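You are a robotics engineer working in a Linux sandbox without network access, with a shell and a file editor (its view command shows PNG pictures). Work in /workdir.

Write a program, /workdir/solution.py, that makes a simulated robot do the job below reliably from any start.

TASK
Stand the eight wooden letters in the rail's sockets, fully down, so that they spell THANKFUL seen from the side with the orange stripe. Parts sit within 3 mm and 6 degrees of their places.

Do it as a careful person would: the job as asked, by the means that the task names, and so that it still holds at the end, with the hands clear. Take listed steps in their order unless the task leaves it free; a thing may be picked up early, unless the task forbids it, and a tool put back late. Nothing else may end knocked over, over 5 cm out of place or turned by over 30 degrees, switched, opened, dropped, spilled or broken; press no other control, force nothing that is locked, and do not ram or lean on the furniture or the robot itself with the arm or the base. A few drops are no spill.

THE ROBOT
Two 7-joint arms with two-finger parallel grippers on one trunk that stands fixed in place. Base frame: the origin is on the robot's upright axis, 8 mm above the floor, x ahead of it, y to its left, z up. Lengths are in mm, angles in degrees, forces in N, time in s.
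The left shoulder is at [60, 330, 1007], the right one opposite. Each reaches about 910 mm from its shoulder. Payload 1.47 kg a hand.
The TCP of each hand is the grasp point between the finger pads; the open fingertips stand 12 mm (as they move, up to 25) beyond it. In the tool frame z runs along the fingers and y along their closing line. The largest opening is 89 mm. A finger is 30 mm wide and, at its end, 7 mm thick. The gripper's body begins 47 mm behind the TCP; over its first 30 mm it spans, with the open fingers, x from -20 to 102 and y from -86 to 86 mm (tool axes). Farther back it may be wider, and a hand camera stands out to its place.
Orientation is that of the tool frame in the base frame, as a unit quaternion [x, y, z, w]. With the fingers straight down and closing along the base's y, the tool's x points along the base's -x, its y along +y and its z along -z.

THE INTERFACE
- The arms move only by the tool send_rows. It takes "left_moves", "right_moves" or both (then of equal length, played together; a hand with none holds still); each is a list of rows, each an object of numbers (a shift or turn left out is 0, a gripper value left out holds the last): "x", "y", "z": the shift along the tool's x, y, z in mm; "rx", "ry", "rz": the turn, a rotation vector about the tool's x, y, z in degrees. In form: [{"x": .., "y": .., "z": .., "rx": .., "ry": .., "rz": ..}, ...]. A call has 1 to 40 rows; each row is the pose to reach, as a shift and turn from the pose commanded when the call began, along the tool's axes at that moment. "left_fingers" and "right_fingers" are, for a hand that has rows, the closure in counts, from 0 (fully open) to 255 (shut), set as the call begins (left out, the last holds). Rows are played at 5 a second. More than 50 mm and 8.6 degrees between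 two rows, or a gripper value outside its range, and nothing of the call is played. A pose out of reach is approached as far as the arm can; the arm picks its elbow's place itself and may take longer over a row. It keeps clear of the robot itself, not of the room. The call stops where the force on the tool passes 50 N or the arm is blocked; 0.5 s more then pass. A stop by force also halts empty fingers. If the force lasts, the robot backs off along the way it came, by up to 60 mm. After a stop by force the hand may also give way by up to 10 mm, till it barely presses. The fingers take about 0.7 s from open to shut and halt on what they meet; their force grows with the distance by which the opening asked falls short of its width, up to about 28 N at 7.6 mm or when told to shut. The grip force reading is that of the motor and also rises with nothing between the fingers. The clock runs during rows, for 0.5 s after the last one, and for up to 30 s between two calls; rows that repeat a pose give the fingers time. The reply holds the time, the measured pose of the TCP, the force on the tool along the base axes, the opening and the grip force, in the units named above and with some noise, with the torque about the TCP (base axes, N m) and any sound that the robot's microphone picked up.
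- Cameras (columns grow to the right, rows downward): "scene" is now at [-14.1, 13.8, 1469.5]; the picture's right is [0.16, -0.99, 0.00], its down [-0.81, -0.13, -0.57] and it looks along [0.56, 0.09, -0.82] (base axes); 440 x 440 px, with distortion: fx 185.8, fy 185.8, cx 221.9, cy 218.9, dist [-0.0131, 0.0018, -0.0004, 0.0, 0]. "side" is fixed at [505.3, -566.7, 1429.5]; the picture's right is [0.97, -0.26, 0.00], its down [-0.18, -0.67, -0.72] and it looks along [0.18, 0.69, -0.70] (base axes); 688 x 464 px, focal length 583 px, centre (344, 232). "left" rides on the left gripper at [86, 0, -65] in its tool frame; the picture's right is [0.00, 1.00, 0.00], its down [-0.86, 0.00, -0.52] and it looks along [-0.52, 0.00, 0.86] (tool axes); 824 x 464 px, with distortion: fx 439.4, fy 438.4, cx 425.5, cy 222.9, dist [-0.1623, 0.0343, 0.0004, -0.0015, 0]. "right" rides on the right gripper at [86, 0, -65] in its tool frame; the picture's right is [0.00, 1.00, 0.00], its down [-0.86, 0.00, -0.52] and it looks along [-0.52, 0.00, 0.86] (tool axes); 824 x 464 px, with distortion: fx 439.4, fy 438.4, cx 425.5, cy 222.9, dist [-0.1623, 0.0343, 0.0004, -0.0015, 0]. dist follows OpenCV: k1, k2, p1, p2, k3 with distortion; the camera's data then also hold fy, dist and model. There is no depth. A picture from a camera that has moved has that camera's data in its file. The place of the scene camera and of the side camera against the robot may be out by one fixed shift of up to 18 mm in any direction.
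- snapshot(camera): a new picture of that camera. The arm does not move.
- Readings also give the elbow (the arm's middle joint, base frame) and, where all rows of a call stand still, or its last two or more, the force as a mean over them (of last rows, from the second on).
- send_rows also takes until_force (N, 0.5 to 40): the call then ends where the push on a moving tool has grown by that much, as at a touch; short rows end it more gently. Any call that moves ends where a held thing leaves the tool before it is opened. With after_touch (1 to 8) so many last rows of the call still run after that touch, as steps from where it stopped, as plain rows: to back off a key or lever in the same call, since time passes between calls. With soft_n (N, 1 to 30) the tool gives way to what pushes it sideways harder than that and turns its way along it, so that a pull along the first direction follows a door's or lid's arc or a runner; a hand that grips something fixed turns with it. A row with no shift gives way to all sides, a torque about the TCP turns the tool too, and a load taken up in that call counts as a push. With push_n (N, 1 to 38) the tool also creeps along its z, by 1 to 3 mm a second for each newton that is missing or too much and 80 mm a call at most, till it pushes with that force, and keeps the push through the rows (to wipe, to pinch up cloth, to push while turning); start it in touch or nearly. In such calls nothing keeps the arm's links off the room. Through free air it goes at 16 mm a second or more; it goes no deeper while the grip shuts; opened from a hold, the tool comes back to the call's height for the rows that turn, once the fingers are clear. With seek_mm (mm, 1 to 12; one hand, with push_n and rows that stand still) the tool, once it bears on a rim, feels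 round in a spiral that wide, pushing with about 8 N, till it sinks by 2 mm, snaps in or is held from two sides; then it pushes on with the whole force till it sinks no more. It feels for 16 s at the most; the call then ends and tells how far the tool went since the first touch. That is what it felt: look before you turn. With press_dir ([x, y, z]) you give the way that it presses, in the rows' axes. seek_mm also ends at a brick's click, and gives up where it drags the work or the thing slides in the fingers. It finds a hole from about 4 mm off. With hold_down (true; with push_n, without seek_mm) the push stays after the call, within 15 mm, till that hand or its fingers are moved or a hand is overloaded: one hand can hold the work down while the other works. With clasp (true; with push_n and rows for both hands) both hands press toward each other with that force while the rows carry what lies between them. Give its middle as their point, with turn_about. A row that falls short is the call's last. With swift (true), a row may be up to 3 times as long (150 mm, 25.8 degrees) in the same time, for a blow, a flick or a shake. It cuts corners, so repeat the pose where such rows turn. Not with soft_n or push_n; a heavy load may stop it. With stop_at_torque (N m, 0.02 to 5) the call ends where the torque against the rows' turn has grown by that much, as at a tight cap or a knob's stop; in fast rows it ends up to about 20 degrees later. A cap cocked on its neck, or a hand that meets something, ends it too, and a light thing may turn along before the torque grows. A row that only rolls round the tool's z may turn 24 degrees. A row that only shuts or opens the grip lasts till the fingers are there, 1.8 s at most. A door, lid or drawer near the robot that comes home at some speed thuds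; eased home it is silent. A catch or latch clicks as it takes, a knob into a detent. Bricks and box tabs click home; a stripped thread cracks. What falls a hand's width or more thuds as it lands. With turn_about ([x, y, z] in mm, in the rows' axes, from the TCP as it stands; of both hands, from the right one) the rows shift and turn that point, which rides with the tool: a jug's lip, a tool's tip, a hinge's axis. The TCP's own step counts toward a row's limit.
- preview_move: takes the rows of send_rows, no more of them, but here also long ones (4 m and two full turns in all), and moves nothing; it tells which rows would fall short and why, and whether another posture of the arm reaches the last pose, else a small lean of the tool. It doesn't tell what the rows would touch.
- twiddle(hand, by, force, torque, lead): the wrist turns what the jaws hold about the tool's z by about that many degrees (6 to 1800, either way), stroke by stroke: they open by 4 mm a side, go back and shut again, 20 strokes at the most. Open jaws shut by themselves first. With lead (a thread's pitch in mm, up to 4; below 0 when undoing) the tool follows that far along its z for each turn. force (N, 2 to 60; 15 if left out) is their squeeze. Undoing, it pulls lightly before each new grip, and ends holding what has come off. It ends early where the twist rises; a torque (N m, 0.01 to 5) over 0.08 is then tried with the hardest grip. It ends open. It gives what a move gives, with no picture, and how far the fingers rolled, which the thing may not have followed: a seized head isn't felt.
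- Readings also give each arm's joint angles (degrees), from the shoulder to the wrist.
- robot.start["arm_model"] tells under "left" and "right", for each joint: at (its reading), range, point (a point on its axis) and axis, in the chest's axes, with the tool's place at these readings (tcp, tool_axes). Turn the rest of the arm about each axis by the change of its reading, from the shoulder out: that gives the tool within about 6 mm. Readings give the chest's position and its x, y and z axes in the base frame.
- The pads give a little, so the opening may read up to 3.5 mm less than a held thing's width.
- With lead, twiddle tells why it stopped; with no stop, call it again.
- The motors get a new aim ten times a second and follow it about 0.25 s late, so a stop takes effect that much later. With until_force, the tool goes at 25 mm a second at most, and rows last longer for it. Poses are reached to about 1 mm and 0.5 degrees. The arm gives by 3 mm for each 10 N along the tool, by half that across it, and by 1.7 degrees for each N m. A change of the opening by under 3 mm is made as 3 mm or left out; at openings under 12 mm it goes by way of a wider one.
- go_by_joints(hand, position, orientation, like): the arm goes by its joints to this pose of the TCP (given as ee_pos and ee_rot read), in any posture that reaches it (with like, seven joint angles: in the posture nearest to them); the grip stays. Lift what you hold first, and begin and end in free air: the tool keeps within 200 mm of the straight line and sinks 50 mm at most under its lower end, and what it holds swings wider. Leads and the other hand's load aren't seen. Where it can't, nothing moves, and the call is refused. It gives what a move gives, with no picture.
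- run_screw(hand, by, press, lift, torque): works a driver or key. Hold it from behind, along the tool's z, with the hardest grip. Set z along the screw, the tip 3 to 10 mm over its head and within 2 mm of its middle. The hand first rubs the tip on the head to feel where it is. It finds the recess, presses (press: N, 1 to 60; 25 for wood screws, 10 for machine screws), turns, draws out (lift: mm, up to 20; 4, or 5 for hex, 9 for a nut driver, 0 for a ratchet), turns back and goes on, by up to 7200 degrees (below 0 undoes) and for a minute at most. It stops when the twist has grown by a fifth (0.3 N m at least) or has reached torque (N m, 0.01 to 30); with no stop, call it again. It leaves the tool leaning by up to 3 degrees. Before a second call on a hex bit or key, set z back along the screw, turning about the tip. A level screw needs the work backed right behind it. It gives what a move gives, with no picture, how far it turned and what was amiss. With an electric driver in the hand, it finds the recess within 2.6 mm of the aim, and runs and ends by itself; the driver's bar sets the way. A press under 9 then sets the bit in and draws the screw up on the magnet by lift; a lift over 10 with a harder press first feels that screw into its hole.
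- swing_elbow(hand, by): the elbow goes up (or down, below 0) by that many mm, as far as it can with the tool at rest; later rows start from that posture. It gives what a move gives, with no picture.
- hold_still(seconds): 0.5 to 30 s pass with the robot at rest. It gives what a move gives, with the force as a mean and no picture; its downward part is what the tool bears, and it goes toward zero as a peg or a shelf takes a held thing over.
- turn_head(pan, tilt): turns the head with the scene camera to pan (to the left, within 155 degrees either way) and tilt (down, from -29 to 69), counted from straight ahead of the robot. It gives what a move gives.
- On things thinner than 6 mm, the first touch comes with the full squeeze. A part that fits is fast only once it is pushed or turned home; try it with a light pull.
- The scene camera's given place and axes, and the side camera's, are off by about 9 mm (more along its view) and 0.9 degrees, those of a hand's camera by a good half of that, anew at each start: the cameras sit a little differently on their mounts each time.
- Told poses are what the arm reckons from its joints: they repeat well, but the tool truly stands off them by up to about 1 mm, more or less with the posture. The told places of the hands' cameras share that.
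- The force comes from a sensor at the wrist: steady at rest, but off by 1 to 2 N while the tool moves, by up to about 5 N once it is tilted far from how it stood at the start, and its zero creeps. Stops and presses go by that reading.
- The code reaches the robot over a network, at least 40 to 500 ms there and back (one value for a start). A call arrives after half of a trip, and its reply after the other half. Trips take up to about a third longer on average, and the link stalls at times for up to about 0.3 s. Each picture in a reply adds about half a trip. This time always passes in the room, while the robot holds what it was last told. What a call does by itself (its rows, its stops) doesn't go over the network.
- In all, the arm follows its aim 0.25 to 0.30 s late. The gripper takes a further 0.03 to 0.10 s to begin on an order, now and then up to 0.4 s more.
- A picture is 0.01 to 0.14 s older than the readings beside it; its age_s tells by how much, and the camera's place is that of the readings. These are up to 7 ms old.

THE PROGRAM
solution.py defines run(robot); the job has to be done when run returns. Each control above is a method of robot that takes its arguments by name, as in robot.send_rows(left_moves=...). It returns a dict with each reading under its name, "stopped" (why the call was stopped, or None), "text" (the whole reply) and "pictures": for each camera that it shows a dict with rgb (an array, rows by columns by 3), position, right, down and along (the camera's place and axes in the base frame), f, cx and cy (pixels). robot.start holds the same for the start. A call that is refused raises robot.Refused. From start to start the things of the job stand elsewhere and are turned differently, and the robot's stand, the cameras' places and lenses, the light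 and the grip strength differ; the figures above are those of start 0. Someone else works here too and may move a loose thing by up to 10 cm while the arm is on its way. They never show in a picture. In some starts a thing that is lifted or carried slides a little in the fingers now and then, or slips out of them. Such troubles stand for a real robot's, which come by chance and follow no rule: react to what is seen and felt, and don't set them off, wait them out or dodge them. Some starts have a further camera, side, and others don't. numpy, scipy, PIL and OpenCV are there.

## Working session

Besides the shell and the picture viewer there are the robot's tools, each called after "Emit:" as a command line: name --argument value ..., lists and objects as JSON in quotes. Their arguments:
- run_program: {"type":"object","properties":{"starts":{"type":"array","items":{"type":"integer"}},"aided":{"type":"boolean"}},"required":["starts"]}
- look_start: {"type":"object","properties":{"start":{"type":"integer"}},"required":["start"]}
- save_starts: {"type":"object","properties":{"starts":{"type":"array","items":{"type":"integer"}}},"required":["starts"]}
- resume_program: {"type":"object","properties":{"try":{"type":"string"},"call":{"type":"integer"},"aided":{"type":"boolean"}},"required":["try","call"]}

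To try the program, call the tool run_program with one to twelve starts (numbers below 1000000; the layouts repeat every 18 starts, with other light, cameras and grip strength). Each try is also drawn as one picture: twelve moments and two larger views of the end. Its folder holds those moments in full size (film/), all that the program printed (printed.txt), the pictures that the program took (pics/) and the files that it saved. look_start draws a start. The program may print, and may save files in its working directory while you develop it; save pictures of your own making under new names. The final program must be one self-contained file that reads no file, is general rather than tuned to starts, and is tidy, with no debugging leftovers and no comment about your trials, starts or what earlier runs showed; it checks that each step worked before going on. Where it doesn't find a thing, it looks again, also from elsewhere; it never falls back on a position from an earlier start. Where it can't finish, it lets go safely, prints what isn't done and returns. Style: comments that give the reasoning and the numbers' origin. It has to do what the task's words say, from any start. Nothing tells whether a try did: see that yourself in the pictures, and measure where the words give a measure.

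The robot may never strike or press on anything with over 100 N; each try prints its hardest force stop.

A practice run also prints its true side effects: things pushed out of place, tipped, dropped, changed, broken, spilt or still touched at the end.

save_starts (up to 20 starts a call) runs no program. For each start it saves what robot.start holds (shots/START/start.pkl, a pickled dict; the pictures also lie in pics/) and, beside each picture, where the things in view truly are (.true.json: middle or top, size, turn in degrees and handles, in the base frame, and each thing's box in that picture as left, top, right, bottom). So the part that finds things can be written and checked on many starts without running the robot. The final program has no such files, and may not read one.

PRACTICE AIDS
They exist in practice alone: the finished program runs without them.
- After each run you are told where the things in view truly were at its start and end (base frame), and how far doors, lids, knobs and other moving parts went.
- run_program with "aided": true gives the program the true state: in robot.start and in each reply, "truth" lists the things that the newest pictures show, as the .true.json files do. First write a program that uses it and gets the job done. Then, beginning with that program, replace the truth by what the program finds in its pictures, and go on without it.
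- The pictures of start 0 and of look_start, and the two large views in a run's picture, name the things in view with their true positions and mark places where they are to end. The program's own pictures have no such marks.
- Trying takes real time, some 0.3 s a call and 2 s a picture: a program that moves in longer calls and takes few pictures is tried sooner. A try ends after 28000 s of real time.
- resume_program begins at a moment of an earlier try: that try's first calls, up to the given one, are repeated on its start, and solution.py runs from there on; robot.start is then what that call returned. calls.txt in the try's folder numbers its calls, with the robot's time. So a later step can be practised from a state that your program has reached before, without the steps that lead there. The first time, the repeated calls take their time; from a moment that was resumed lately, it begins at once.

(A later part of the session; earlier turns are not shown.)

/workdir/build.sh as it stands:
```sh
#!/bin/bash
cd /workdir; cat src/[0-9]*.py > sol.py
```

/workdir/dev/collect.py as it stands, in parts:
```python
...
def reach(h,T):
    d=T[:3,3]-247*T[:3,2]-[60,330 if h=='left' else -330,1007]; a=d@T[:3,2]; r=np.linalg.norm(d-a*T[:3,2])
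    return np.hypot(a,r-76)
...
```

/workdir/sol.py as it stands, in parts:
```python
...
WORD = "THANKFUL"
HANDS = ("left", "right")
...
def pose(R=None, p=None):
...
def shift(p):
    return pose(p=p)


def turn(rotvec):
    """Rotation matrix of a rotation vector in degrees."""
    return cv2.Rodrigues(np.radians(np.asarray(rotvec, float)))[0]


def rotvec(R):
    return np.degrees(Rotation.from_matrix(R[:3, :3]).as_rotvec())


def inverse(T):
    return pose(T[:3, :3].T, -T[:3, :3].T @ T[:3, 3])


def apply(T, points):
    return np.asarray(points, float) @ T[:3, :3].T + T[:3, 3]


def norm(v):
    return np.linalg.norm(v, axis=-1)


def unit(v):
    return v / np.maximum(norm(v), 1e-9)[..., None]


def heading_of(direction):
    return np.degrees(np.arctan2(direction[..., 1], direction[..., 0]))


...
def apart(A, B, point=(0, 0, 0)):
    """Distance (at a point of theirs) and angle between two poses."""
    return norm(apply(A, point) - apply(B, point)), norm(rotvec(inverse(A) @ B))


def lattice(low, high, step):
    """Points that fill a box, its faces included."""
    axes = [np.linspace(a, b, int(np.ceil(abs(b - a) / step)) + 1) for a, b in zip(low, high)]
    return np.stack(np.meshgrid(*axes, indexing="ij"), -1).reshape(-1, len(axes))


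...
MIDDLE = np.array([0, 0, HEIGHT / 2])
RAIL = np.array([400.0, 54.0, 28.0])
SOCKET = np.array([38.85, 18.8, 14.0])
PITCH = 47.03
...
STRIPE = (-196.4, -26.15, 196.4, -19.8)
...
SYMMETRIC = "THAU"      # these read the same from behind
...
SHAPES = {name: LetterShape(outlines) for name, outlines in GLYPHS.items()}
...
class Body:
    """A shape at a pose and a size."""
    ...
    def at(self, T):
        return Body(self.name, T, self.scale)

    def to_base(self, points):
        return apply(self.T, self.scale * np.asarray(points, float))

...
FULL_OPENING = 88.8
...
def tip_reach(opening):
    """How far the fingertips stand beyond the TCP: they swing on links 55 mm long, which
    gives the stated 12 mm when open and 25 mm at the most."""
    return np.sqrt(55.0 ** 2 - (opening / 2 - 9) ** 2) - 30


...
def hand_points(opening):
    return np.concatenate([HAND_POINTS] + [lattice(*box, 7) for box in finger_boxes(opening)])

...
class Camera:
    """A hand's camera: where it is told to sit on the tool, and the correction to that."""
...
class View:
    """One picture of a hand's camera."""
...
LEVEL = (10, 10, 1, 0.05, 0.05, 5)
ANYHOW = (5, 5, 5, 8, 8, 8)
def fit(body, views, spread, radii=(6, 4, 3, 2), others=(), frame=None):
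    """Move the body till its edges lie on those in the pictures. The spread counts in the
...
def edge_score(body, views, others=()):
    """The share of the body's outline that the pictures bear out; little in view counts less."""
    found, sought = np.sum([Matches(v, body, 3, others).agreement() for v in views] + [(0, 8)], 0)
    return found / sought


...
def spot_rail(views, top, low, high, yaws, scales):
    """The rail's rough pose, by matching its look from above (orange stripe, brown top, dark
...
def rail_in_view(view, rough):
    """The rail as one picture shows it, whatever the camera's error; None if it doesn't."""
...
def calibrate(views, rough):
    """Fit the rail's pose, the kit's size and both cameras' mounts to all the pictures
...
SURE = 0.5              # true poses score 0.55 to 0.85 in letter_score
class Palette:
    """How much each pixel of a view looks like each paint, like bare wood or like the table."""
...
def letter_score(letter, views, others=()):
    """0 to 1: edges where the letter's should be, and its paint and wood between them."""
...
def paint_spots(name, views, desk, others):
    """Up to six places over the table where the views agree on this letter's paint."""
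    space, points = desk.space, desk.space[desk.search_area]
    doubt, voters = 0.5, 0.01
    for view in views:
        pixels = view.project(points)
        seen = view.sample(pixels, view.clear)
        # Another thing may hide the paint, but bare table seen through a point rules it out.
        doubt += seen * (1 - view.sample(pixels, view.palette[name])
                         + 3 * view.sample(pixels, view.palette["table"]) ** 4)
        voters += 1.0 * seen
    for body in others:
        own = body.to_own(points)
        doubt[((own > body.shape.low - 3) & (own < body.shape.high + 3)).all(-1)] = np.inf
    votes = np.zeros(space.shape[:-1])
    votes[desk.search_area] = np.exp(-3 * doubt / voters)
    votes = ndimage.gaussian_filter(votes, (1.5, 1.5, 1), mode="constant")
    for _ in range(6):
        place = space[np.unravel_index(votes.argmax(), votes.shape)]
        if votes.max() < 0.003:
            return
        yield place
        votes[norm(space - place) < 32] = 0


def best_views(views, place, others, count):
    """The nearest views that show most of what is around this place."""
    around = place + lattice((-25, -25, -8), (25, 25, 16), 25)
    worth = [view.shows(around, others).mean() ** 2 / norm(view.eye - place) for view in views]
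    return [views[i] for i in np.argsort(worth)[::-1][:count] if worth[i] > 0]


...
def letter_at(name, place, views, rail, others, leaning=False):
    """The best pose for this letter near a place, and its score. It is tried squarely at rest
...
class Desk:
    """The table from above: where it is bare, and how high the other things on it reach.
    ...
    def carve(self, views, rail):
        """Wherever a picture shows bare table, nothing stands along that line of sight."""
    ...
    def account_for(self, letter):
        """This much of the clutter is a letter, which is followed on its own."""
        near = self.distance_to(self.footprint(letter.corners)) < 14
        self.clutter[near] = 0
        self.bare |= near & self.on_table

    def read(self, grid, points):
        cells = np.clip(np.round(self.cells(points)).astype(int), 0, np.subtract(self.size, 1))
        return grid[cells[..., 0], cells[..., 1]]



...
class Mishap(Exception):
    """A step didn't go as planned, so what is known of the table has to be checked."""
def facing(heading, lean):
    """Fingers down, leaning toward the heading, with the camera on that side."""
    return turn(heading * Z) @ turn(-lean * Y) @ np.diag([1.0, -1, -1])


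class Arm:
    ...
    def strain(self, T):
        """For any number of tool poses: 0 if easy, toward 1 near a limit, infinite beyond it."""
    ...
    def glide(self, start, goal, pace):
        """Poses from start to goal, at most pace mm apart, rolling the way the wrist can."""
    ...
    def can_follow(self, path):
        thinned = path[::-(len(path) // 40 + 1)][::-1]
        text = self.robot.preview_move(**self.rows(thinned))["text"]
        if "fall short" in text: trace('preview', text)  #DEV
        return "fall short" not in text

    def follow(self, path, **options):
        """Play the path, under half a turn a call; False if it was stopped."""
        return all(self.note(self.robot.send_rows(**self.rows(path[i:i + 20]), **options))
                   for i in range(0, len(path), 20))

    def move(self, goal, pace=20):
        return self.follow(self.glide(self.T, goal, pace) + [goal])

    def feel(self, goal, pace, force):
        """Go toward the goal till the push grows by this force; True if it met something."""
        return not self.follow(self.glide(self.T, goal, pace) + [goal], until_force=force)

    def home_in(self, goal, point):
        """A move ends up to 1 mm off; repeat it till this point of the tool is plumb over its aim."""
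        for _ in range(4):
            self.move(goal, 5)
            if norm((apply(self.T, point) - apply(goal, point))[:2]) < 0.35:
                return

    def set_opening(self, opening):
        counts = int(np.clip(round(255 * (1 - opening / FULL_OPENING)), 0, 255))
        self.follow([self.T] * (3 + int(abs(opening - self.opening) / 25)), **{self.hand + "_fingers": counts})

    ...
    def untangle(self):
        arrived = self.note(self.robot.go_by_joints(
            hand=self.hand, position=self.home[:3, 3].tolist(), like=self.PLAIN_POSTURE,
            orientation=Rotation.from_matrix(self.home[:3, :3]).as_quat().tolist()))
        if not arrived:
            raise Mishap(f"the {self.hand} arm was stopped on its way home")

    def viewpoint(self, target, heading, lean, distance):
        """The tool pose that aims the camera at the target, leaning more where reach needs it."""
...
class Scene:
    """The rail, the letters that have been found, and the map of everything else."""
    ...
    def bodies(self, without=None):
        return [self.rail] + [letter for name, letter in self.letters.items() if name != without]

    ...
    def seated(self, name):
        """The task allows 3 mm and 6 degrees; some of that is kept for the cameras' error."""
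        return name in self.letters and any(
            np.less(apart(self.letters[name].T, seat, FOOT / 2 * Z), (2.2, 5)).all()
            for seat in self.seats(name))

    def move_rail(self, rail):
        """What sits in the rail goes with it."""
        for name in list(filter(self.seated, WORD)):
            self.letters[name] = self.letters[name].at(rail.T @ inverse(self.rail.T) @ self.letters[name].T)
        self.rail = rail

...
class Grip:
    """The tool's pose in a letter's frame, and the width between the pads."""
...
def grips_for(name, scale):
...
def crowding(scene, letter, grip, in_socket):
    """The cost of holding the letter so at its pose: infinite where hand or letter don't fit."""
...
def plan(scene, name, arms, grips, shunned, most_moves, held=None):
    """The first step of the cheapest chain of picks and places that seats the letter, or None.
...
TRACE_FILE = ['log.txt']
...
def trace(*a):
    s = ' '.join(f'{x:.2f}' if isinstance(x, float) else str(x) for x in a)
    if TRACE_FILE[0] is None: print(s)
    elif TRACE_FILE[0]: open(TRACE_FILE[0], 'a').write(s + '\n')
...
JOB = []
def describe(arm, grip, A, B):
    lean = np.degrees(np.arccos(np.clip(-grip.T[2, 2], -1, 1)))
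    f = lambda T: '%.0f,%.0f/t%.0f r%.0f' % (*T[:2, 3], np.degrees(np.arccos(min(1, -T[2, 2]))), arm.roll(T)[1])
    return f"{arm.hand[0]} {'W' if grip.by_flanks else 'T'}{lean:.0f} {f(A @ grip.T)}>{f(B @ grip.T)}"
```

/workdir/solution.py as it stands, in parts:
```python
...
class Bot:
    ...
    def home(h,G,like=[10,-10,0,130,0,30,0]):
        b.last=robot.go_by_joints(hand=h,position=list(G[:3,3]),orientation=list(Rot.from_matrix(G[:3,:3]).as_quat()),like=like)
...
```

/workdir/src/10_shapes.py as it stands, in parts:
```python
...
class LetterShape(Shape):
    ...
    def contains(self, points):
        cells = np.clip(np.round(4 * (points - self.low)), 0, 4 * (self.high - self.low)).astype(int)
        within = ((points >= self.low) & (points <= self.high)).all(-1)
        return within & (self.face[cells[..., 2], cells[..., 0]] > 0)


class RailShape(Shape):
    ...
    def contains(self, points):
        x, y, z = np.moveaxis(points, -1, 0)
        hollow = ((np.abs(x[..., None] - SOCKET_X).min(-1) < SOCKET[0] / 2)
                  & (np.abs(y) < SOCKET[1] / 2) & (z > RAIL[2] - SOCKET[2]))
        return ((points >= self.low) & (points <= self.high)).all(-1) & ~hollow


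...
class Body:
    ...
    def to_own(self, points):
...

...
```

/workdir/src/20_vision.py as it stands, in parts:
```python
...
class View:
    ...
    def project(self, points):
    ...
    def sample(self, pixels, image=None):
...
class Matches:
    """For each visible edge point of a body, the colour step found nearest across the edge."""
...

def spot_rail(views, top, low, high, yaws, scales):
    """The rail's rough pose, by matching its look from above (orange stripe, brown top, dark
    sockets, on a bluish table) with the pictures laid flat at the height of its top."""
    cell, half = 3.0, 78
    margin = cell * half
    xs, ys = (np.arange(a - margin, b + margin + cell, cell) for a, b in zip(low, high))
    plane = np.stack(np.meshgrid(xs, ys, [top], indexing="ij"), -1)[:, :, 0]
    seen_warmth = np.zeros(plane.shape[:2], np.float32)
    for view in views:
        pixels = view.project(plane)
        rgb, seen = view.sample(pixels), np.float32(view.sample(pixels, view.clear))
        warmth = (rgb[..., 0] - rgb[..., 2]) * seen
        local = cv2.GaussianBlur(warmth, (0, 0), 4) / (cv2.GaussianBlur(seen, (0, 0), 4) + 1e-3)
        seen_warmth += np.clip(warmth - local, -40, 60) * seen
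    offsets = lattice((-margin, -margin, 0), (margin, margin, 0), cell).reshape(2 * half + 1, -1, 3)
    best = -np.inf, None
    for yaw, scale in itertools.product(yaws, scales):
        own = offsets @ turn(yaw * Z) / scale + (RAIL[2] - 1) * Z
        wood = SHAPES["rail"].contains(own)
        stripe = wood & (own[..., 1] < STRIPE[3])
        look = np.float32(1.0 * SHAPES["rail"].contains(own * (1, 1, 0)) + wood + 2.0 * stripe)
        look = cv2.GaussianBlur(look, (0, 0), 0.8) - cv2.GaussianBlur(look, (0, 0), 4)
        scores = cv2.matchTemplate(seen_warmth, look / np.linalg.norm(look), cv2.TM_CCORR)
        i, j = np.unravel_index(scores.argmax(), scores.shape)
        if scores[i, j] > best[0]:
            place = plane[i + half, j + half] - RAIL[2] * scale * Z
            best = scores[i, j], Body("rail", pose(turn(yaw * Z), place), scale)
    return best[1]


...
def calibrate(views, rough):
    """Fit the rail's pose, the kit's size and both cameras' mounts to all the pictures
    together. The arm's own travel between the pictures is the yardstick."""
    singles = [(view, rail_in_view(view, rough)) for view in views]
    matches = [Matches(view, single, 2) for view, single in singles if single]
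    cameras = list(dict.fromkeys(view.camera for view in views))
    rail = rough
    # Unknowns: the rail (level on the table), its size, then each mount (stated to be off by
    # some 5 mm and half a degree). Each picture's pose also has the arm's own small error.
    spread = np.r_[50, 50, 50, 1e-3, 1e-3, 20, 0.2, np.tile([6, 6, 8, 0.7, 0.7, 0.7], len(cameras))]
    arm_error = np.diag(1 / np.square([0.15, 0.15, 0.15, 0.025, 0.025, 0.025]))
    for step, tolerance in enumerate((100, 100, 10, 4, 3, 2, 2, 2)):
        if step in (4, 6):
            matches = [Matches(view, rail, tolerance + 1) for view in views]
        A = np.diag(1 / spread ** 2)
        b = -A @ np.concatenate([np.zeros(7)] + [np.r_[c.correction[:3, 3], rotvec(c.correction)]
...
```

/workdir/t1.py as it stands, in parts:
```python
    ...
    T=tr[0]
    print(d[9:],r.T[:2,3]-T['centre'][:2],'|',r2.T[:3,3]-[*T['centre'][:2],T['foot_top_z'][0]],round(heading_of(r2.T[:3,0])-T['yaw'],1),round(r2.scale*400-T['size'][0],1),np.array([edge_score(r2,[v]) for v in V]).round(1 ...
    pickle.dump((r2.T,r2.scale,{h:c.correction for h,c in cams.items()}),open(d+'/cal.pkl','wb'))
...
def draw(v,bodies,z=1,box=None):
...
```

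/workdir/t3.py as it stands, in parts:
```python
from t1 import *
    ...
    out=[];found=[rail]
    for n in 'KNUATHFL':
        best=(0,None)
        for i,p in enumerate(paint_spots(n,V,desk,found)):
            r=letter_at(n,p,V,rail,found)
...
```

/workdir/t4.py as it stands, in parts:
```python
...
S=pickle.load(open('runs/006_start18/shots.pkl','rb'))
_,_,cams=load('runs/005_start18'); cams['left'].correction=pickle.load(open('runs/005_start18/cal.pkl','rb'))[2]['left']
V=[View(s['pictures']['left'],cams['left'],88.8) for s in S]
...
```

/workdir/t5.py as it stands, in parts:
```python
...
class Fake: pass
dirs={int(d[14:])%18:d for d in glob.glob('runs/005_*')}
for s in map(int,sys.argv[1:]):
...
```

```bash
cd /workdir && cat > src/70_job.py <<'E'


# ---------------------------------------------------------------- the job

class Job:
    # Views of each hand's half of the table: the aim (out to that side, toward the robot, from
    # the rail's middle), the heading (outward), the lean and the distance. Their spread of
    # directions is what fixes the cameras' mounts, and lets them see behind every letter.
    SURVEY = ((235, 95, 0, 33, 310), (150, 50, 45, 25, 260), (30, 60, -55, 42, 270), (130, 70, -10, 60, 300))
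    OVER_LETTERS = 82       # the hand travels above any letter, wherever that may have been put
    HOVER = 6

    def __init__(self, robot):
        self.robot = robot
        self.arms = [Arm(robot, hand) for hand in HANDS]
        self.scene = None
        self.grips = {}
        self.shunned = collections.Counter()    # failures of each (arm, grip)
        self.surveys = 0
        JOB.append(self)  #DEV

    # ---- getting about

    def lifts(self, path, opening, load):
        """How far each pose must rise for the hand, and its load (letter, grip), to pass freely."""
        desk = self.scene.desk
        heights = self.scene.heights(load and load[0].name)
        heights = cv2.dilate(heights, cv2.getStructuringElement(cv2.MORPH_ELLIPSE, (15, 15))) + 12
        points = hand_points(opening)
        if load:
            letter, grip = load
            box = letter.scale * lattice(letter.shape.low, letter.shape.high, 10)
            points = np.r_[points, apply(inverse(grip.T), box)]
        else:
            heights = np.maximum(heights, self.OVER_LETTERS)
        placed = [apply(T, points) for T in path]
        return np.array([max(0, (desk.level + desk.read(heights, p) - p[:, 2]).max()) for p in placed])

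    def raised(self, T, opening, load=None):
        return shift(self.lifts([T], opening, load)[0] * Z) @ T

    def route(self, arm, start, goal, opening, load=None):
        """Up, across and down. A letter is carried gently and no higher than it has to be."""
        pace = 22 if load else 40
        across = [start] + arm.glide(start, goal, pace)
        lifts = self.lifts(across, opening, load)
        lifts = np.minimum(np.maximum.accumulate(lifts), np.maximum.accumulate(lifts[::-1])[::-1])
        # The arm lags and cuts corners, so each rise comes early and each descent late.
        lifts = ndimage.maximum_filter1d(lifts, 5)
        corners = [start] + [shift(lift * Z) @ T for lift, T in zip(lifts, across)] + [goal]
        return [T for a, b in zip(corners, corners[1:]) for T in arm.glide(a, b, pace + 1)] + [goal]

    def travel(self, arm, goal, load=None):
        """Go to the goal, or as near above it as is free; False if it is out of reach."""
        for other in self.arms:
            if other is not arm and apart(other.T, other.berth)[0] > 20:
                self.withdraw(other, other.berth)
        opening = load[1].width if load else FULL_OPENING
        goal = self.raised(goal, opening, load)
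        path = self.route(arm, arm.T, goal, opening, load)
        reachable = arm.can_follow(path)
        if not load and (arm.tangled or not reachable):
            self.withdraw(arm, arm.home)
            arm.untangle()
            path = self.route(arm, arm.T, goal, opening)
            reachable = arm.can_follow(path)
        if reachable and not arm.follow(path):
            raise Mishap(f"the {arm.hand} arm was stopped on its way")
        return reachable

    def withdraw(self, arm, goal):
        if not arm.follow(self.route(arm, arm.T, goal, arm.opening)):
            raise Mishap(f"the {arm.hand} arm was stopped as it withdrew")

    # ---- looking

    def look(self, arm):
        view = arm.look()
        view.palette = Palette(view, self.scene.desk.front)
        return view

    def look_at(self, arm, aim, heading, lean, distance):
        """A list of the view toward an aim in the desk's frame; empty if that is out of reach."""
        desk = self.scene.desk
        T = arm.viewpoint(apply(desk.T, aim), heading_of(desk.T[:3, 1]) + heading, lean, distance)
        if T is None or not self.travel(arm, T):
            return []
        if arm.opening < FULL_OPENING - 3:
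            arm.set_opening(FULL_OPENING)
        return [self.look(arm)]

    def find_rail(self):
        """The rail's rough pose, from high above. Heights and places tried: all within reach."""
        yaws = [side + swing for side in (-90, 90) for swing in range(-39, 40, 3)]
        for heading, lean in ((-8, 50), (-35, 48), (20, 45), (0, 28)):
            views = []
            for arm in self.arms:
                arm.move(pose(facing(heading * arm.side, lean), arm.home[:3, 3]))
                views.append(arm.look())
            for top in (765, 725, 805):
                rough = spot_rail(views, top, (450, -550), (950, 550), yaws, (0.93, 1, 1.07))
                if any(rail_in_view(view, rough) for view in views):
                    return rough
        raise Mishap("the rail wasn't found")

    def survey(self):
        """Look the whole table over, each time from somewhat other places."""
        if self.scene is None:
            for arm in self.arms:
                arm.untangle()
            self.scene = Scene(self.find_rail())
        changes = np.random.default_rng(self.surveys).uniform(-1, 1, (len(self.SURVEY), 3))
        changes *= np.multiply((70, 40, 20), self.surveys > 0)
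        self.surveys += 1
        views = [view for arm in self.arms
                 for (out, near, heading, lean, distance), change in zip(self.SURVEY, changes)
                 for view in self.look_at(arm, (-arm.side * (out + change[0]), change[1] - near, 0),
                                          arm.side * (heading + change[2]), lean, distance)]
        old = self.scene
        place, yaw = old.rail.T[:2, 3], heading_of(old.rail.T[:3, 0])
        rail = calibrate(views, spot_rail(views, old.rail.to_base(RAIL[2] * Z)[2], place - 120, place + 120,
                                          yaw + np.arange(-30, 31, 2), [old.rail.scale]))
        trace('rail', rail.T[:3, 3], heading_of(rail.T[:3, 0]), rail.scale * 400, edge_score(rail, views))  #DEV
        if edge_score(rail, views) < 0.3:
            raise Mishap("the rail doesn't show where it was")
        old.move_rail(rail)
        self.scene = scene = Scene(rail)
        for view in views:
            view.palette = Palette(view, scene.desk.front)
        scene.desk.carve(views, rail)
        for letter in old.letters.values():
            self.confirm(Body(letter.name, letter.T, rail.scale), views, old.bodies(letter.name))
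        # The plain colours go last, when the bright letters are no longer in question.
        for leaning, name in itertools.product((False, True), "KNUATHFL"):
            if name not in scene.letters:
                self.search(name, views, leaning)
        for letter in scene.letters.values():
            scene.desk.account_for(letter)
        self.grips = self.grips or {name: grips_for(name, rail.scale) for name in WORD}

    def search(self, name, views, leaning=False):
        """Enter the letter in the scene if the views show it anywhere."""
        scene, best = self.scene, SURE
        others = scene.bodies(name)
        for place in itertools.islice(paint_spots(name, views, scene.desk, others), 4 if leaning else 10):
            score, letter = letter_at(name, place, views, scene.rail, others, leaning)
            trace('  search', name, leaning, score, letter.centre, rotvec(letter.T))  #DEV
            if score > best:
                best, scene.letters[name] = score, letter
            if best > SURE + 0.13:
                return

    def confirm(self, letter, views, others):
        """Enter the letter, its pose refined, if the views show it about where it was."""
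        views = best_views(views, letter.centre, others, 3)
        square = np.abs(letter.T[2, :3]).max() > 0.999
        # A few views from one side can mistake a letter's back for its front, so ask again.
        guessed = [letter] + [letter.at(letter.T @ pose(turn(180 * Z)))] * (letter.name not in SYMMETRIC)
        fits = [fit(guess, views, LEVEL if square else ANYHOW, radii, others)
                for guess in guessed for radii in ((4, 3, 2), (12, 8, 5, 3, 2))]
        scores = [letter_score(fitted, views, others) - 0.04 * (i > 1) for i, fitted in enumerate(fits)]
        trace('  confirm', letter.name, np.array(scores), fits[np.argmax(scores)].centre - letter.centre, apart(fits[np.argmax(scores)].T, letter.T)[1])  #DEV
        self.scene.letters.pop(letter.name, None)
        if max(scores) > SURE - 0.1:
            self.scene.letters[letter.name] = fits[np.argmax(scores)]
        return letter.name in self.scene.letters

    def in_hand(self, view, letter, grip):
        """The grip as the picture shows it. Between the pads the letter can slide and swivel."""
        pads = view.tool @ shift((tip_reach(grip.width) - 8) * Z)
        expected = inverse(pads) @ view.tool @ inverse(grip.T)
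        rated = []
        for swivel, slide in itertools.product((0, -14, 14, -30, 30, -50, 50, -75, 75),
                                               (0 * Z, 8 * Z, 6 * X, -6 * X)):
            guess = letter.at(pads @ pose(turn(swivel * Y), slide) @ expected)
            for radii in ((4, 3, 2), (12, 8, 5, 3, 2)):
                fitted = fit(guess, [view], (4, 0.7, 4, 0.5, 6, 0.5), radii, frame=pads)
                rated.append((letter_score(fitted, [view]), fitted))
            score, held = max(rated, key=lambda pair: pair[0])
            if score > SURE + 0.1:
                break
        d = inverse(pads) @ held.T @ inverse(expected); trace('  in hand', letter.name, score, len(rated), d[:3, 3], rotvec(d))  #DEV
        if score < 0.3:
            return None
        return Grip(inverse(held.T) @ view.tool, grip.width)

    # ---- handling

    def pick(self, step):
        """Take the letter; False, with nothing disturbed, if the plan has to be made anew."""
        scene, arm, grip, name = self.scene, step.arm, step.grip, step.name
        planned = scene.letters[name]
        for _ in range(2):
            if not self.travel(arm, planned.T @ grip.T):
                return False
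            down = arm.glide(arm.T, planned.T @ grip.T, 40)
            over = self.raised(step.goal @ grip.T, grip.width, (planned, grip))
            if arm.can_follow(down + self.route(arm, arm.T, over, grip.width) + [step.goal @ grip.T]):
                break
            self.withdraw(arm, arm.home)
            arm.untangle()
        else:
            return False
        arm.set_opening(70)     # out of the camera's way
        view = self.look(arm)
        if not self.confirm(planned, [view], scene.bodies(name)):
            raise Mishap(f"the {name} is no longer where it was")
        letter = scene.letters[name]
        if max(apart(letter.T, planned.T, MIDDLE)) > 6:
            return False

        goal = letter.T @ grip.T
        way_in = unit(Z - goal[2, 1] * goal[:3, 1])     # from above, but parallel to the pads
        above = shift(way_in * (arm.T[2, 3] - goal[2, 3]) / way_in[2]) @ goal
        arm.set_opening(grip.opening)
        arm.move(above)
        if arm.feel(goal, 4, 5):
            if apart(arm.T, goal)[0] > 4:
                arm.move(above)
                raise Mishap(f"the fingers met something on their way to the {name}")
            arm.move(shift(4 * Z) @ arm.T)      # they touched the table, and lengthen as they shut
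        arm.set_opening(0)
        if abs(arm.opening - grip.width) > 4.5:
            arm.set_opening(max(grip.opening, arm.opening + 6))
            arm.move(above)
            raise Mishap(f"the fingers didn't close on the {name} as they should")
        return True

    def line_up(self, arm, letter, grip, goal, into_socket):
        """Bring the held letter just over its goal. Letter and rail are measured in the same
        picture, so the errors of camera and arm cancel. Gives the grip, the goal as now seen,
        and whether that worked."""
        scene, load = self.scene, (letter, grip)
        if not self.travel(arm, shift(self.HOVER * Z) @ goal @ grip.T, load):
            return grip, goal, False
        for _ in range(4):
            if arm.opening < 5:
                raise Mishap(f"the {letter.name} slipped out of the fingers")
            view = self.look(arm)
            seen = self.in_hand(view, letter, grip)
            if not seen:
                break
            grip = seen
            if into_socket:
                others = scene.bodies(letter.name)[1:] + [letter.at(view.tool @ inverse(grip.T))]
                rail = fit(scene.rail, [view], LEVEL, others=others)
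                trace('  rail', edge_score(rail, [view], others), (rail.T @ inverse(scene.rail.T) @ goal - goal)[:3, 3], apart(rail.T, scene.rail.T)[1])  #DEV
                if edge_score(rail, [view], others) < 0.4:
                    break
                goal = rail.T @ inverse(scene.rail.T) @ goal
                scene.move_rail(rail)
            hover = shift(self.HOVER * Z) @ goal @ grip.T
            rise = max(0, (arm.T @ inverse(grip.T) - goal)[2, 3] - self.HOVER)
            distance, angle = apart(arm.T, shift(rise * Z) @ hover)
            if angle > 5 and (crowding(scene, letter.at(goal), grip, into_socket) + arm.strain(hover) > 9
                              or hover[2, 2] > -0.5):
                break
            if not arm.move(shift(rise * Z) @ hover, 5) or arm.feel(hover, 4, 4):
                break
            if rise < 12 and distance < 4 and angle < 4:
                return grip, goal, True
        return grip, goal, False

    def put(self, arm, letter, grip, goal, into_socket):
        """Lower the held letter into its goal till it bears, and let go. Gives None when that
        is done, else the grip in which it is still held."""
        for _ in range(3):
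            grip, goal, ready = self.line_up(arm, letter, grip, goal, into_socket)
            if not ready:
                break
            tool = goal @ grip.T
            if into_socket:
                arm.home_in(shift((SOCKET[2] * letter.scale + 3) * Z) @ tool, inverse(grip.T)[:3, 3])
            touched = arm.feel(shift(-4 * Z) @ tool, 1.5, 6 if into_socket else 3)
            short = arm.T[2, 3] - tool[2, 3]
            trace('  put', letter.name, into_socket, touched, short, (arm.T - tool)[:2, 3])  #DEV
            if arm.opening < 5:
                raise Mishap(f"the {letter.name} slipped out of the fingers")
            # Half way in, the socket guides the foot; what then stops it is a finger on a neighbour.
            if short < (7 if into_socket else 4):
                self.let_go(arm, letter, grip, goal, into_socket)
                return None
        return grip

    def let_go(self, arm, letter, grip, goal, into_socket):
        narrow = into_socket and grip.by_flanks
        arm.set_opening(arm.opening + (3.5 if narrow else 10))
        self.scene.letters[letter.name] = letter.at(goal)
        arm.move(self.raised(shift(30 * Z) @ arm.T, FULL_OPENING), 10)
        arm.set_opening(70)
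        if not self.confirm(letter.at(goal), [self.look(arm)], self.scene.bodies(letter.name)):
            raise Mishap(f"the {letter.name} didn't stay where it was put")

    def carry_out(self, step):
        arm, scene = step.arm, self.scene
        self.shunned[arm, step.grip] += 1       # till it has worked
        if not self.pick(step):
            return
        letter = scene.letters[step.name]
        grip = self.put(arm, letter, step.grip, step.goal, step.into_socket)
        if grip:
            aside = plan(scene, step.name, self.arms, self.grips[step.name], self.shunned, 5, (arm, grip))
            if aside:
                self.put(arm, letter, grip, aside.goal, False)
            raise Mishap(f"the {step.name} couldn't be put where it should go")
        self.shunned[arm, step.grip] -= 1

    def next_step(self):
        """Easy letters go first, which makes room for turning the others."""
        waiting = [name for name in self.scene.letters if not self.scene.seated(name)]
        for most_moves, limit in ((1, 2.3), (5, np.inf)):       # two moves cost 2.3 at least
            steps = [plan(self.scene, name, self.arms, self.grips[name], self.shunned, most_moves)
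                     for name in waiting]
            steps = [step for step in steps if step and step.cost < limit]
            if steps:
                return min(steps, key=lambda step: step.cost)
        return None

    def work(self):
        stale = True
        for _ in range(40):
            try:
                if stale:
                    if self.surveys > 2: return  #DEV
                    self.survey()
                step = self.next_step()
                if step: trace('STEP', step.name, describe(step.arm, step.grip, self.scene.letters[step.name].T, step.goal), step.into_socket)  #DEV
                if stale and all(map(self.scene.seated, WORD)):
                    return
                stale = step is None
                if step:
                    self.carry_out(step)
            except Mishap as mishap:
                print(f"Looking again: {mishap}.")
                trace('MISHAP', mishap)  #DEV
                stale = True
                for arm in self.arms:  #DEV
                    if arm.opening < 60: arm.set_opening(60)  #DEV


def run(robot):
    job = Job(robot)
    job.work()
    for arm in job.arms:
        job.withdraw(arm, arm.berth)
    print("not seated:", [name for name in WORD if not job.scene.seated(name)])
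E
python3 - <<'E'
p='/workdir/src/'
s=open(p+'70_job.py').read()
s=s.replace('''        scene, load = self.scene, (letter, grip)
        if not self.travel(arm, shift(self.HOVER * Z) @ goal @ grip.T, load):''','''        scene, height = self.scene, 6 + into_socket * SOCKET[2] * letter.scale
        if not self.travel(arm, shift(height * Z) @ goal @ grip.T, (letter, grip)):''')
s=s.replace("hover = shift(self.HOVER * Z)","hover = shift(height * Z)").replace("- self.HOVER)","- height)").replace("    HOVER = 6\n","")
open(p+'70_job.py','w').write(s)
s=open(p+'30_letters.py').read()
s=s.replace('"""Up to six places over the table where the views agree on this letter\'s paint."""','"""Places over the table where the views agree on this letter\'s paint, likeliest first."""')
s=s.replace('''    for _ in range(6):
        place = space[np.unravel_index(votes.argmax(), votes.shape)]
        if votes.max() < 0.003:
            return
        yield place
        votes[norm(space - place) < 32] = 0
''','''    votes /= 1 + (norm(space - desk.T[:3, 3]) / 400) ** 8      # other kits lie farther out
    while votes.max() > 0.002:
        place = space[np.unravel_index(votes.argmax(), votes.shape)]
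        yield place
        # Whatever larger thing has this colour here shouldn't use up the next turns too.
        votes *= np.clip((norm(space - place) - 30) / 50, 0, 1)
''')
open(p+'30_letters.py','w').write(s)
E
./build.sh; sed -i 's/enumerate(paint_spots(n,V,desk,found))/enumerate(itertools.islice(paint_spots(n,V,desk,found),10))/' t3.py; (python3 t3.py 0 & python3 t3.py 1; wait); cp sol.py solution.py
```

```text
start1 K0.79 N0.78 U0.75 A0.77 T0.81 H0.89 F0.80 L0.84 9
start11 K0.76 N0.79 U0.70 A0.73 T0.79 H0.84 F0.80 L0.77 9
start2 K0.84 N0.83 U0.81 A0.77 T0.81 H0.79 F0.82 L0.76 8
start3 K0.73 N0.72 U0.74 A0.79 T0.76 H0.74 F0.77 L0.74 8
start6 K0.77 N0.80 (0.1@338,-126,17) U0.83 A0.81 T0.82 H0.89 F0.82 L0.78 9
start8 K0.85 N0.82 U0.87 A0.71 T0.82 H0.89 F0.84 L0.77 9
start10 K0.75 (0.3@-280,-132,33) . . . . . . . . . N0.31 ERR16,167 (0.1@350,-78,25) U0.81 A0.70 T0.73 H0.81 F0.70 L0.74 17
start18 K0.80 N0.79 U0.85 A0.71 T0.73 (0.6@110,-84,49) H0.88 F0.79 L0.82 9
start22 K0.83 N0.79 (0.1@380,-90,25) U0.77 A0.74 T0.79 (0.4@-178,84,25) . H0.88 (0.4@-178,84,33) F0.83 L0.81 11
start5 K0.83 N0.86 U0.83 A0.78 T0.80 H0.90 F0.80 L0.82 8
start7 K0.74 N0.73 U0.77 (0.6@320,-90,33) . . . . . . . . . A0.65 T0.76 H0.85 F0.80 L0.75 16
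start9 K0.84 N0.79 U0.68 A0.69 (0.1@332,-18,41) T0.75 H0.89 F0.79 L0.78 9
```

Emit:
run_program --starts '[18]'

```text
start 18: the program ran to its end; ended at 306 s after 130 calls; force stops 0; side effects: none; picture: runs/007_start18/film.png
truly, at the start (base frame, mm): letter rail middle [782.0, 63.0, 741.0], turned -76.0 degrees; wooden letter middle [710.0, -249.0, 758.0], turned -153.0 degrees; wooden letter middle [675.0, 170.0, 736.0], turned -76.0 degrees; wooden letter middle [695.0, -150.0, 758.0], turned 132.0 degrees; wooden letter middle [610.0, 241.0, 758.0], turned 10.0 degrees; wooden letter middle [652.0, 72.0, 758.0], turned -55.0 degrees; wooden letter middle [727.0, -63.0, 758.0], turned -18.0 degrees; wooden letter middle [682.0, 302.0, 758.0], turned 175.0 degrees; wooden letter middle [671.0, 13.0, 736.0], turned -88.0 degrees; small wooden pumpkin middle [734.0, -342.0, 742.0], turned -115.0 degrees
truly, at the end (base frame, mm): letter rail middle [782.0, 61.0, 741.0], turned -76.0 degrees; wooden letter middle [710.0, -249.0, 758.0], turned -153.0 degrees; wooden letter middle [675.0, 170.0, 736.0], turned -76.0 degrees; wooden letter middle [695.0, -150.0, 758.0], turned 132.0 degrees; wooden letter middle [610.0, 241.0, 758.0], turned 10.0 degrees; wooden letter middle [652.0, 72.0, 758.0], turned -55.0 degrees; wooden letter middle [652.0, -59.0, 745.0], turned -151.0 degrees; wooden letter middle [682.0, 302.0, 758.0], turned 175.0 degrees; wooden letter middle [671.0, 13.0, 736.0], turned -88.0 degrees; wooden leaf middle [540.0, 751.0, 754.0], turned 40.0 degrees; small wooden pumpkin middle [734.0, -342.0, 742.0], turned -115.0 degrees; wooden leaf middle [607.0, 748.0, 754.0], turned 120.0 degrees
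Looking again: the H couldn't be put where it should go.
not seated: ['T', 'H', 'A', 'N', 'K', 'F', 'U', 'L']
```

```bash
cd /workdir && grep -v '^    ' runs/007_start18/log.txt | grep -v 'plan\|search' | cut -c1-170 | head -70
```

```text
  picture 0
  picture 1
  picture 2
  picture 3
  picture 4
  picture 5
  picture 6
  picture 7
  picture 8
  picture 9
rail [776.    89.75 722.6 ] -76.87 423.46 0.49
  picture 10
  picture 11
  picture 12
  picture 13
  picture 14
  picture 15
  picture 16
  picture 17
rail [782.67  73.17 726.81] -75.01 399.72 0.46
  picture 18
  picture 19
  picture 20
  picture 21
  picture 22
  picture 23
  picture 24
  picture 25
rail [782.5   63.35 727.18] -76.40 380.54 0.92
STEP H l T28 722,-61/t28 r14>755,178/t28 r-73 True
  picture 26
  confirm H [0.6 0.6] [-0.11 -0.53  0.39] 0.18
  picture 27
  in hand H 0.33 72 [ 4.35  0.   -2.38] [ 0.17 -0.71 -0.16]
  rail 0.87 [-0.59  0.52  0.52] 0.03
  put H True True 16.93 [ 0.14 -1.65]
  picture 28
  in hand H 0.31 72 [-7.57  0.93 -1.14] [-0.41 75.9   0.21]
  rail 0.85 [-0.78 -0.09 -0.02] 0.16
  picture 29
  in hand H 0.39 72 [-5.47  0.14 -2.24] [-0.1  78.78  0.1 ]
MISHAP the H couldn't be put where it should go
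```

```bash
cd /workdir && cat > rp.py <<'E'
from t1 import *
import sol
sol.TRACE_FILE[0]=None
def views(d):
    out=[];f=open(glob.glob(f'runs/{d}*')[0]+'/views.pkl','rb')
    while True:
        try: p=pickle.load(f)
        except EOFError: return out
        out.append(p)
def mk(p,cam=None):
    if cam is None:
        cam=Camera.__new__(Camera);cam.told=p['told'];cam.correction=p['correction'];cam.table_colour=p['table']
    v=View(dict(p,rgb=cv2.imdecode(p['rgb'],1)),cam,p['opening']);v.p=p
    if 'rail' in p:
        v.rail=Body('rail',*p['rail']);v.letters={n:Body(n,T,v.rail.scale) for n,T in p['letters'].items()}
        v.palette=Palette(v,Desk(v.rail).front)
    return v
def shared(P):
    cams={};out=[]
    for p in P:
        v=mk(p,cams.get(p['hand']));cams[p['hand']]=v.camera;out.append(v)
    return out
def sheet(ims,cols=2,k=1,name='v/a.png'):
    ims=[cv2.resize(i,None,fx=k,fy=k,interpolation=cv2.INTER_AREA) for i in ims]
    while len(ims)%cols: ims.append(ims[0]*0)
    cv2.imwrite(name,np.vstack([np.hstack(ims[i:i+cols]) for i in range(0,len(ims),cols)])[...,::-1])
E
cat > t6.py <<'E'
from rp import *
P=views('007');V=shared(P[:10]);r=V[2].rail;print(r.T[:3,3],heading_of(r.T[:3,0]),r.scale)
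place,yaw=r.T[:2,3],heading_of(r.T[:3,0])
r2=spot_rail(V[2:],r.to_base(RAIL[2]*Z)[2],place-120,place+120,yaw+np.arange(-30,31,2),[r.scale]);print(r2.T[:3,3],heading_of(r2.T[:3,0]))
for v in V:
    s=rail_in_view(v,r2);print(s and (s.T[:3,3],round(s.scale,2),round(edge_score(s,[v]),2)))
sheet([draw(v,[r]) for v in V[:6]],2,.6)
E
python3 t6.py; grep search runs/007_start18/log.txt | tail -5
```

```text
[804.    50.   695.04] -75.0 1.07
[783.    86.   695.04] -77.0
(array([799.75,  88.33, 690.42]), np.float64(1.04), np.float64(0.79))
(array([798.36,  80.84, 690.36]), np.float64(1.01), np.float64(0.87))
(array([790.7 ,  85.78, 692.06]), np.float64(1.07), np.float64(0.76))
(array([778.52, 100.83, 697.92]), np.float64(1.07), np.float64(0.67))
(array([778.55, 105.51, 696.83]), np.float64(1.07), np.float64(0.91))
(array([807.15,  97.02, 690.55]), np.float64(1.1), np.float64(0.8))
(array([780.43,  85.78, 691.2 ]), np.float64(1.04), np.float64(0.91))
(array([772.31,  88.77, 689.82]), np.float64(1.07), np.float64(0.89))
(array([786.18,  68.65, 694.75]), np.float64(1.04), np.float64(0.94))
(array([795.79,  81.87, 694.37]), np.float64(1.04), np.float64(0.92))
  search F False 0.31 [671.06  13.43 735.72] [-70.36  67.58 -67.58]
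  search F False 0.19 [ 899.13 -272.9   757.62] [  38.15 -175.91   -0.  ]
  search F False 0.20 [555.92 333.2  745.26] [ 120.43   13.66 -120.43]
  search F False 0.85 [727.35 -62.88 757.68] [  0.   -0.  -18.4]
  search L False 0.81 [671.2   13.45 735.72] [-70.37  67.55 -67.55]
```

View /workdir/v/a.png

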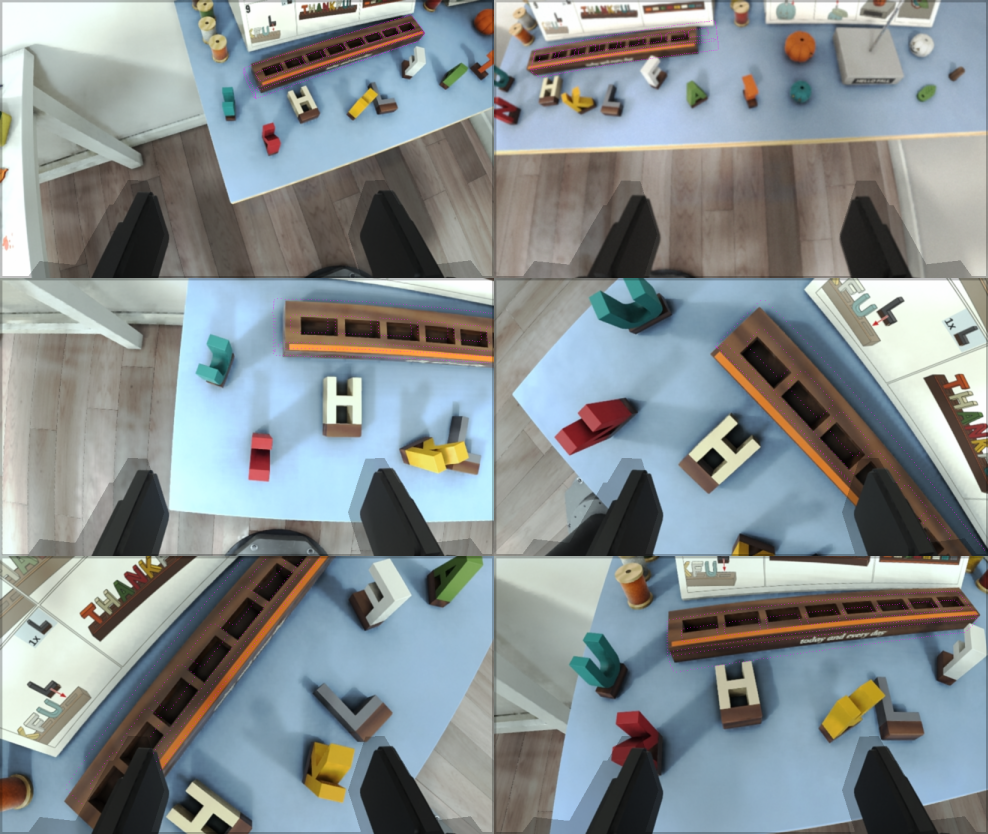

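```bash
cd /workdir && python3 - <<'E'
p='/workdir/src/'
s=open(p+'20_vision.py').read()
a=s.index('def spot_rail'); b=s.index('    cameras = list(dict.fromkeys')
s=s[:a]+'''def rail_lookalikes(view, top, low, high, yaws, scales):
    """Rough poses for the rail, best first, by matching its look from above (orange stripe,
    brown top, dark sockets, on a bluish table) with the picture laid flat at a given height."""
    cell, half = 3.0, 78
    margin = cell * half
    xs, ys = (np.arange(a - margin, b + margin + cell, cell) for a, b in zip(low, high))
    plane = np.stack(np.meshgrid(xs, ys, [top], indexing="ij"), -1)[:, :, 0]
    pixels = view.project(plane)
    rgb, seen = view.sample(pixels), np.float32(view.sample(pixels, view.clear))
    warmth = (rgb[..., 0] - rgb[..., 2]) * seen
    local = cv2.GaussianBlur(warmth, (0, 0), 4) / (cv2.GaussianBlur(seen, (0, 0), 4) + 1e-3)
    warmth = np.clip(warmth - local, -40, 60) * seen
    offsets = lattice((-margin, -margin, 0), (margin, margin, 0), cell).reshape(2 * half + 1, -1, 3)
    variants, scores = list(itertools.product(yaws, scales)), []
    for yaw, scale in variants:
        own = offsets @ turn(yaw * Z) / scale + (RAIL[2] - 1) * Z
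        wood = SHAPES["rail"].contains(own)
        stripe = wood & (own[..., 1] < STRIPE[3])
        look = np.float32(1.0 * SHAPES["rail"].contains(own * (1, 1, 0)) + wood + 2.0 * stripe)
        look = cv2.GaussianBlur(look, (0, 0), 0.8) - cv2.GaussianBlur(look, (0, 0), 4)
        scores.append(cv2.matchTemplate(warmth, look / np.linalg.norm(look), cv2.TM_CCORR))
    which, scores = np.argmax(scores, 0), np.max(scores, 0)
    places = plane[half:-half, half:-half]
    while scores.max() > 0:
        best = np.unravel_index(scores.argmax(), scores.shape)
        yaw, scale = variants[which[best]]
        rail = Body("rail", pose(turn(yaw * Z), places[best] - RAIL[2] * scale * Z), scale)
        yield rail
        scores[(np.abs(rail.to_own(places)) < (150, 15, np.inf)).all(-1)] = 0


def rail_in_view(view, rough=None):
    """The rail as one picture shows it, near a rough pose or anywhere in reach; None if it
    doesn't. One picture can't tell size from distance, so any likely height will do."""
    if rough:
        place, yaw = rough.T[:2, 3], heading_of(rough.T[:3, 0])
        starts = rail_lookalikes(view, rough.to_base(RAIL[2] * Z)[2], place - 24, place + 24,
                                 yaw + np.arange(-3, 3.1, 1.5), rough.scale * np.arange(0.91, 1.1, 0.03))
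    else:
        starts = rail_lookalikes(view, 760, (450, -550), (950, 550), range(0, 360, 3), (0.9, 0.97, 1.04, 1.11))
    spread = (10, 10, 15, 0.5, 0.7, 3)
    for rail in itertools.islice(starts, 1 if rough else 10):
        rail = fit(rail, [view], spread, (8, 6, 4, 3, 2))
        # The sockets repeat, so a fit may sit one of them off.
        fits = [fit(rail.at(rail.T @ shift(k * PITCH * rail.scale * X)), [view], spread) for k in (-1, 0, 1)]
        rail = max(fits, key=lambda rail: edge_score(rail, [view]))
        if edge_score(rail, [view]) > 0.6:
            return rail
    return None


def calibrate(sightings):
    """Fit the rail's pose, the kit's size and both cameras' mounts to all the sightings
    {view: rail} together. The arm's own travel between the pictures is the yardstick."""
    views = list(sightings)
    matches = [Matches(view, sightings[view], 2) for view in views]
'''+s[b:]
s=s.replace("    rail = rough\n","    rail = Body(\"rail\", pose(turn(heading_of(sightings[views[0]].T[:3, 0]) * Z), sightings[views[0]].T[:3, 3]), 1.0)\n")
open(p+'20_vision.py','w').write(s)
E
./build.sh; cat > t6.py <<'E'
from rp import *
sets=[]
if sys.argv[1]=='0':
    P=views('007');sets.append(('007',shared(P[:10]),load('runs/005_start18')[1]))
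for d in sorted(glob.glob('runs/005_*'))[int(sys.argv[1])::2]:
    S,tr,cams=load(d); sets.append((d[9:],[View(s['pictures'][s['cam']],cams[s['cam']],88.8) for s in S],tr))
for d,V,tr in sets:
    T=tr[0];err=lambda r:(r.T[:3,3]-[*T['centre'][:2],T['foot_top_z'][0]],float(round(r.scale*400-T['size'][0],1)))
    t=time.time();s={v:rail_in_view(v) for v in V[:2]};t=time.time()-t
    sc=[r and float(round(edge_score(r,[v]),2)) for v,r in s.items()]
    s={v:r for v,r in s.items() if r}
    if not s: print(d,'none');continue
    r=calibrate(s);s2={v:rail_in_view(v,r) for v in V[2:]};s2={v:r for v,r in s2.items() if r};r2=calibrate(s2)
    print(d,sc,round(t),*err(r),round(edge_score(r,list(s)),2),len(s2),*err(r2),round(edge_score(r2,V),2))
E
(python3 t6.py 0 & python3 t6.py 1; wait)
```

```text
start10 [0.94, 0.92] 7 [-5.14  0.25  2.76] -4.1 0.18 8 [-0.36 -1.69 -1.15] -2.1 0.87
start18 [0.95, 0.9] 7 [-1.85 -1.67 -2.84] -1.7 0.28 8 [0.59 0.48 0.03] -0.3 0.92
start22 [0.92, 0.95] 6 [-4.07  1.96  2.43] -3.0 0.26 8 [ 0.16 -0.3  -0.14] -0.2 0.9
start5 [0.88, 0.96] 7 [ -4.24  -0.64 -12.74] 2.4 0.24 8 [-0.06 -0.29  0.04] -1.1 0.9
start7 [0.91, 0.96] 7 [ 1.13 -0.91 -5.11] 2.3 0.19 8 [0.47 0.67 0.45] -0.6 0.92
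start9 [0.82, 0.89] 7 [-6.89  6.21  4.98] -7.0 0.27 8 [ 0.05 -0.45  0.24] -0.8 0.86
007 [0.95, 0.88] 7 [-1.62 -1.3  -1.86] -2.2 0.23 8 [ 0.49  0.26 -0.3 ] -0.6 0.92
start1 [0.92, 0.96] 6 [2.18 0.74 5.99] -1.4 0.23 8 [ 0.31  0.22 -0.24] 0.2 0.93
start11 [0.94, 0.95] 7 [2.58 2.13 7.55] 0.7 0.38 8 [0.45 1.24 1.27] -0.7 0.87
start2 [None, 0.96] 7 [-4.17 -0.52 -1.79] 2.9 0.26 8 [-0.04 -0.41  0.34] -1.1 0.86
start3 [0.91, 0.94] 7 [ 3.83 -0.21 -6.98] 1.5 0.44 8 [-0.85  0.64 -0.1 ] -1.7 0.87
start6 [0.94, 0.93] 7 [ 1.05  4.25 -9.1 ] 0.8 0.36 8 [-0.78  0.76 -0.74] -1.6 0.92
start8 [0.93, 0.95] 6 [  2.73  -3.77 -10.36] 5.8 0.55 8 [-0.32  0.95  0.53] -0.4 0.9
```

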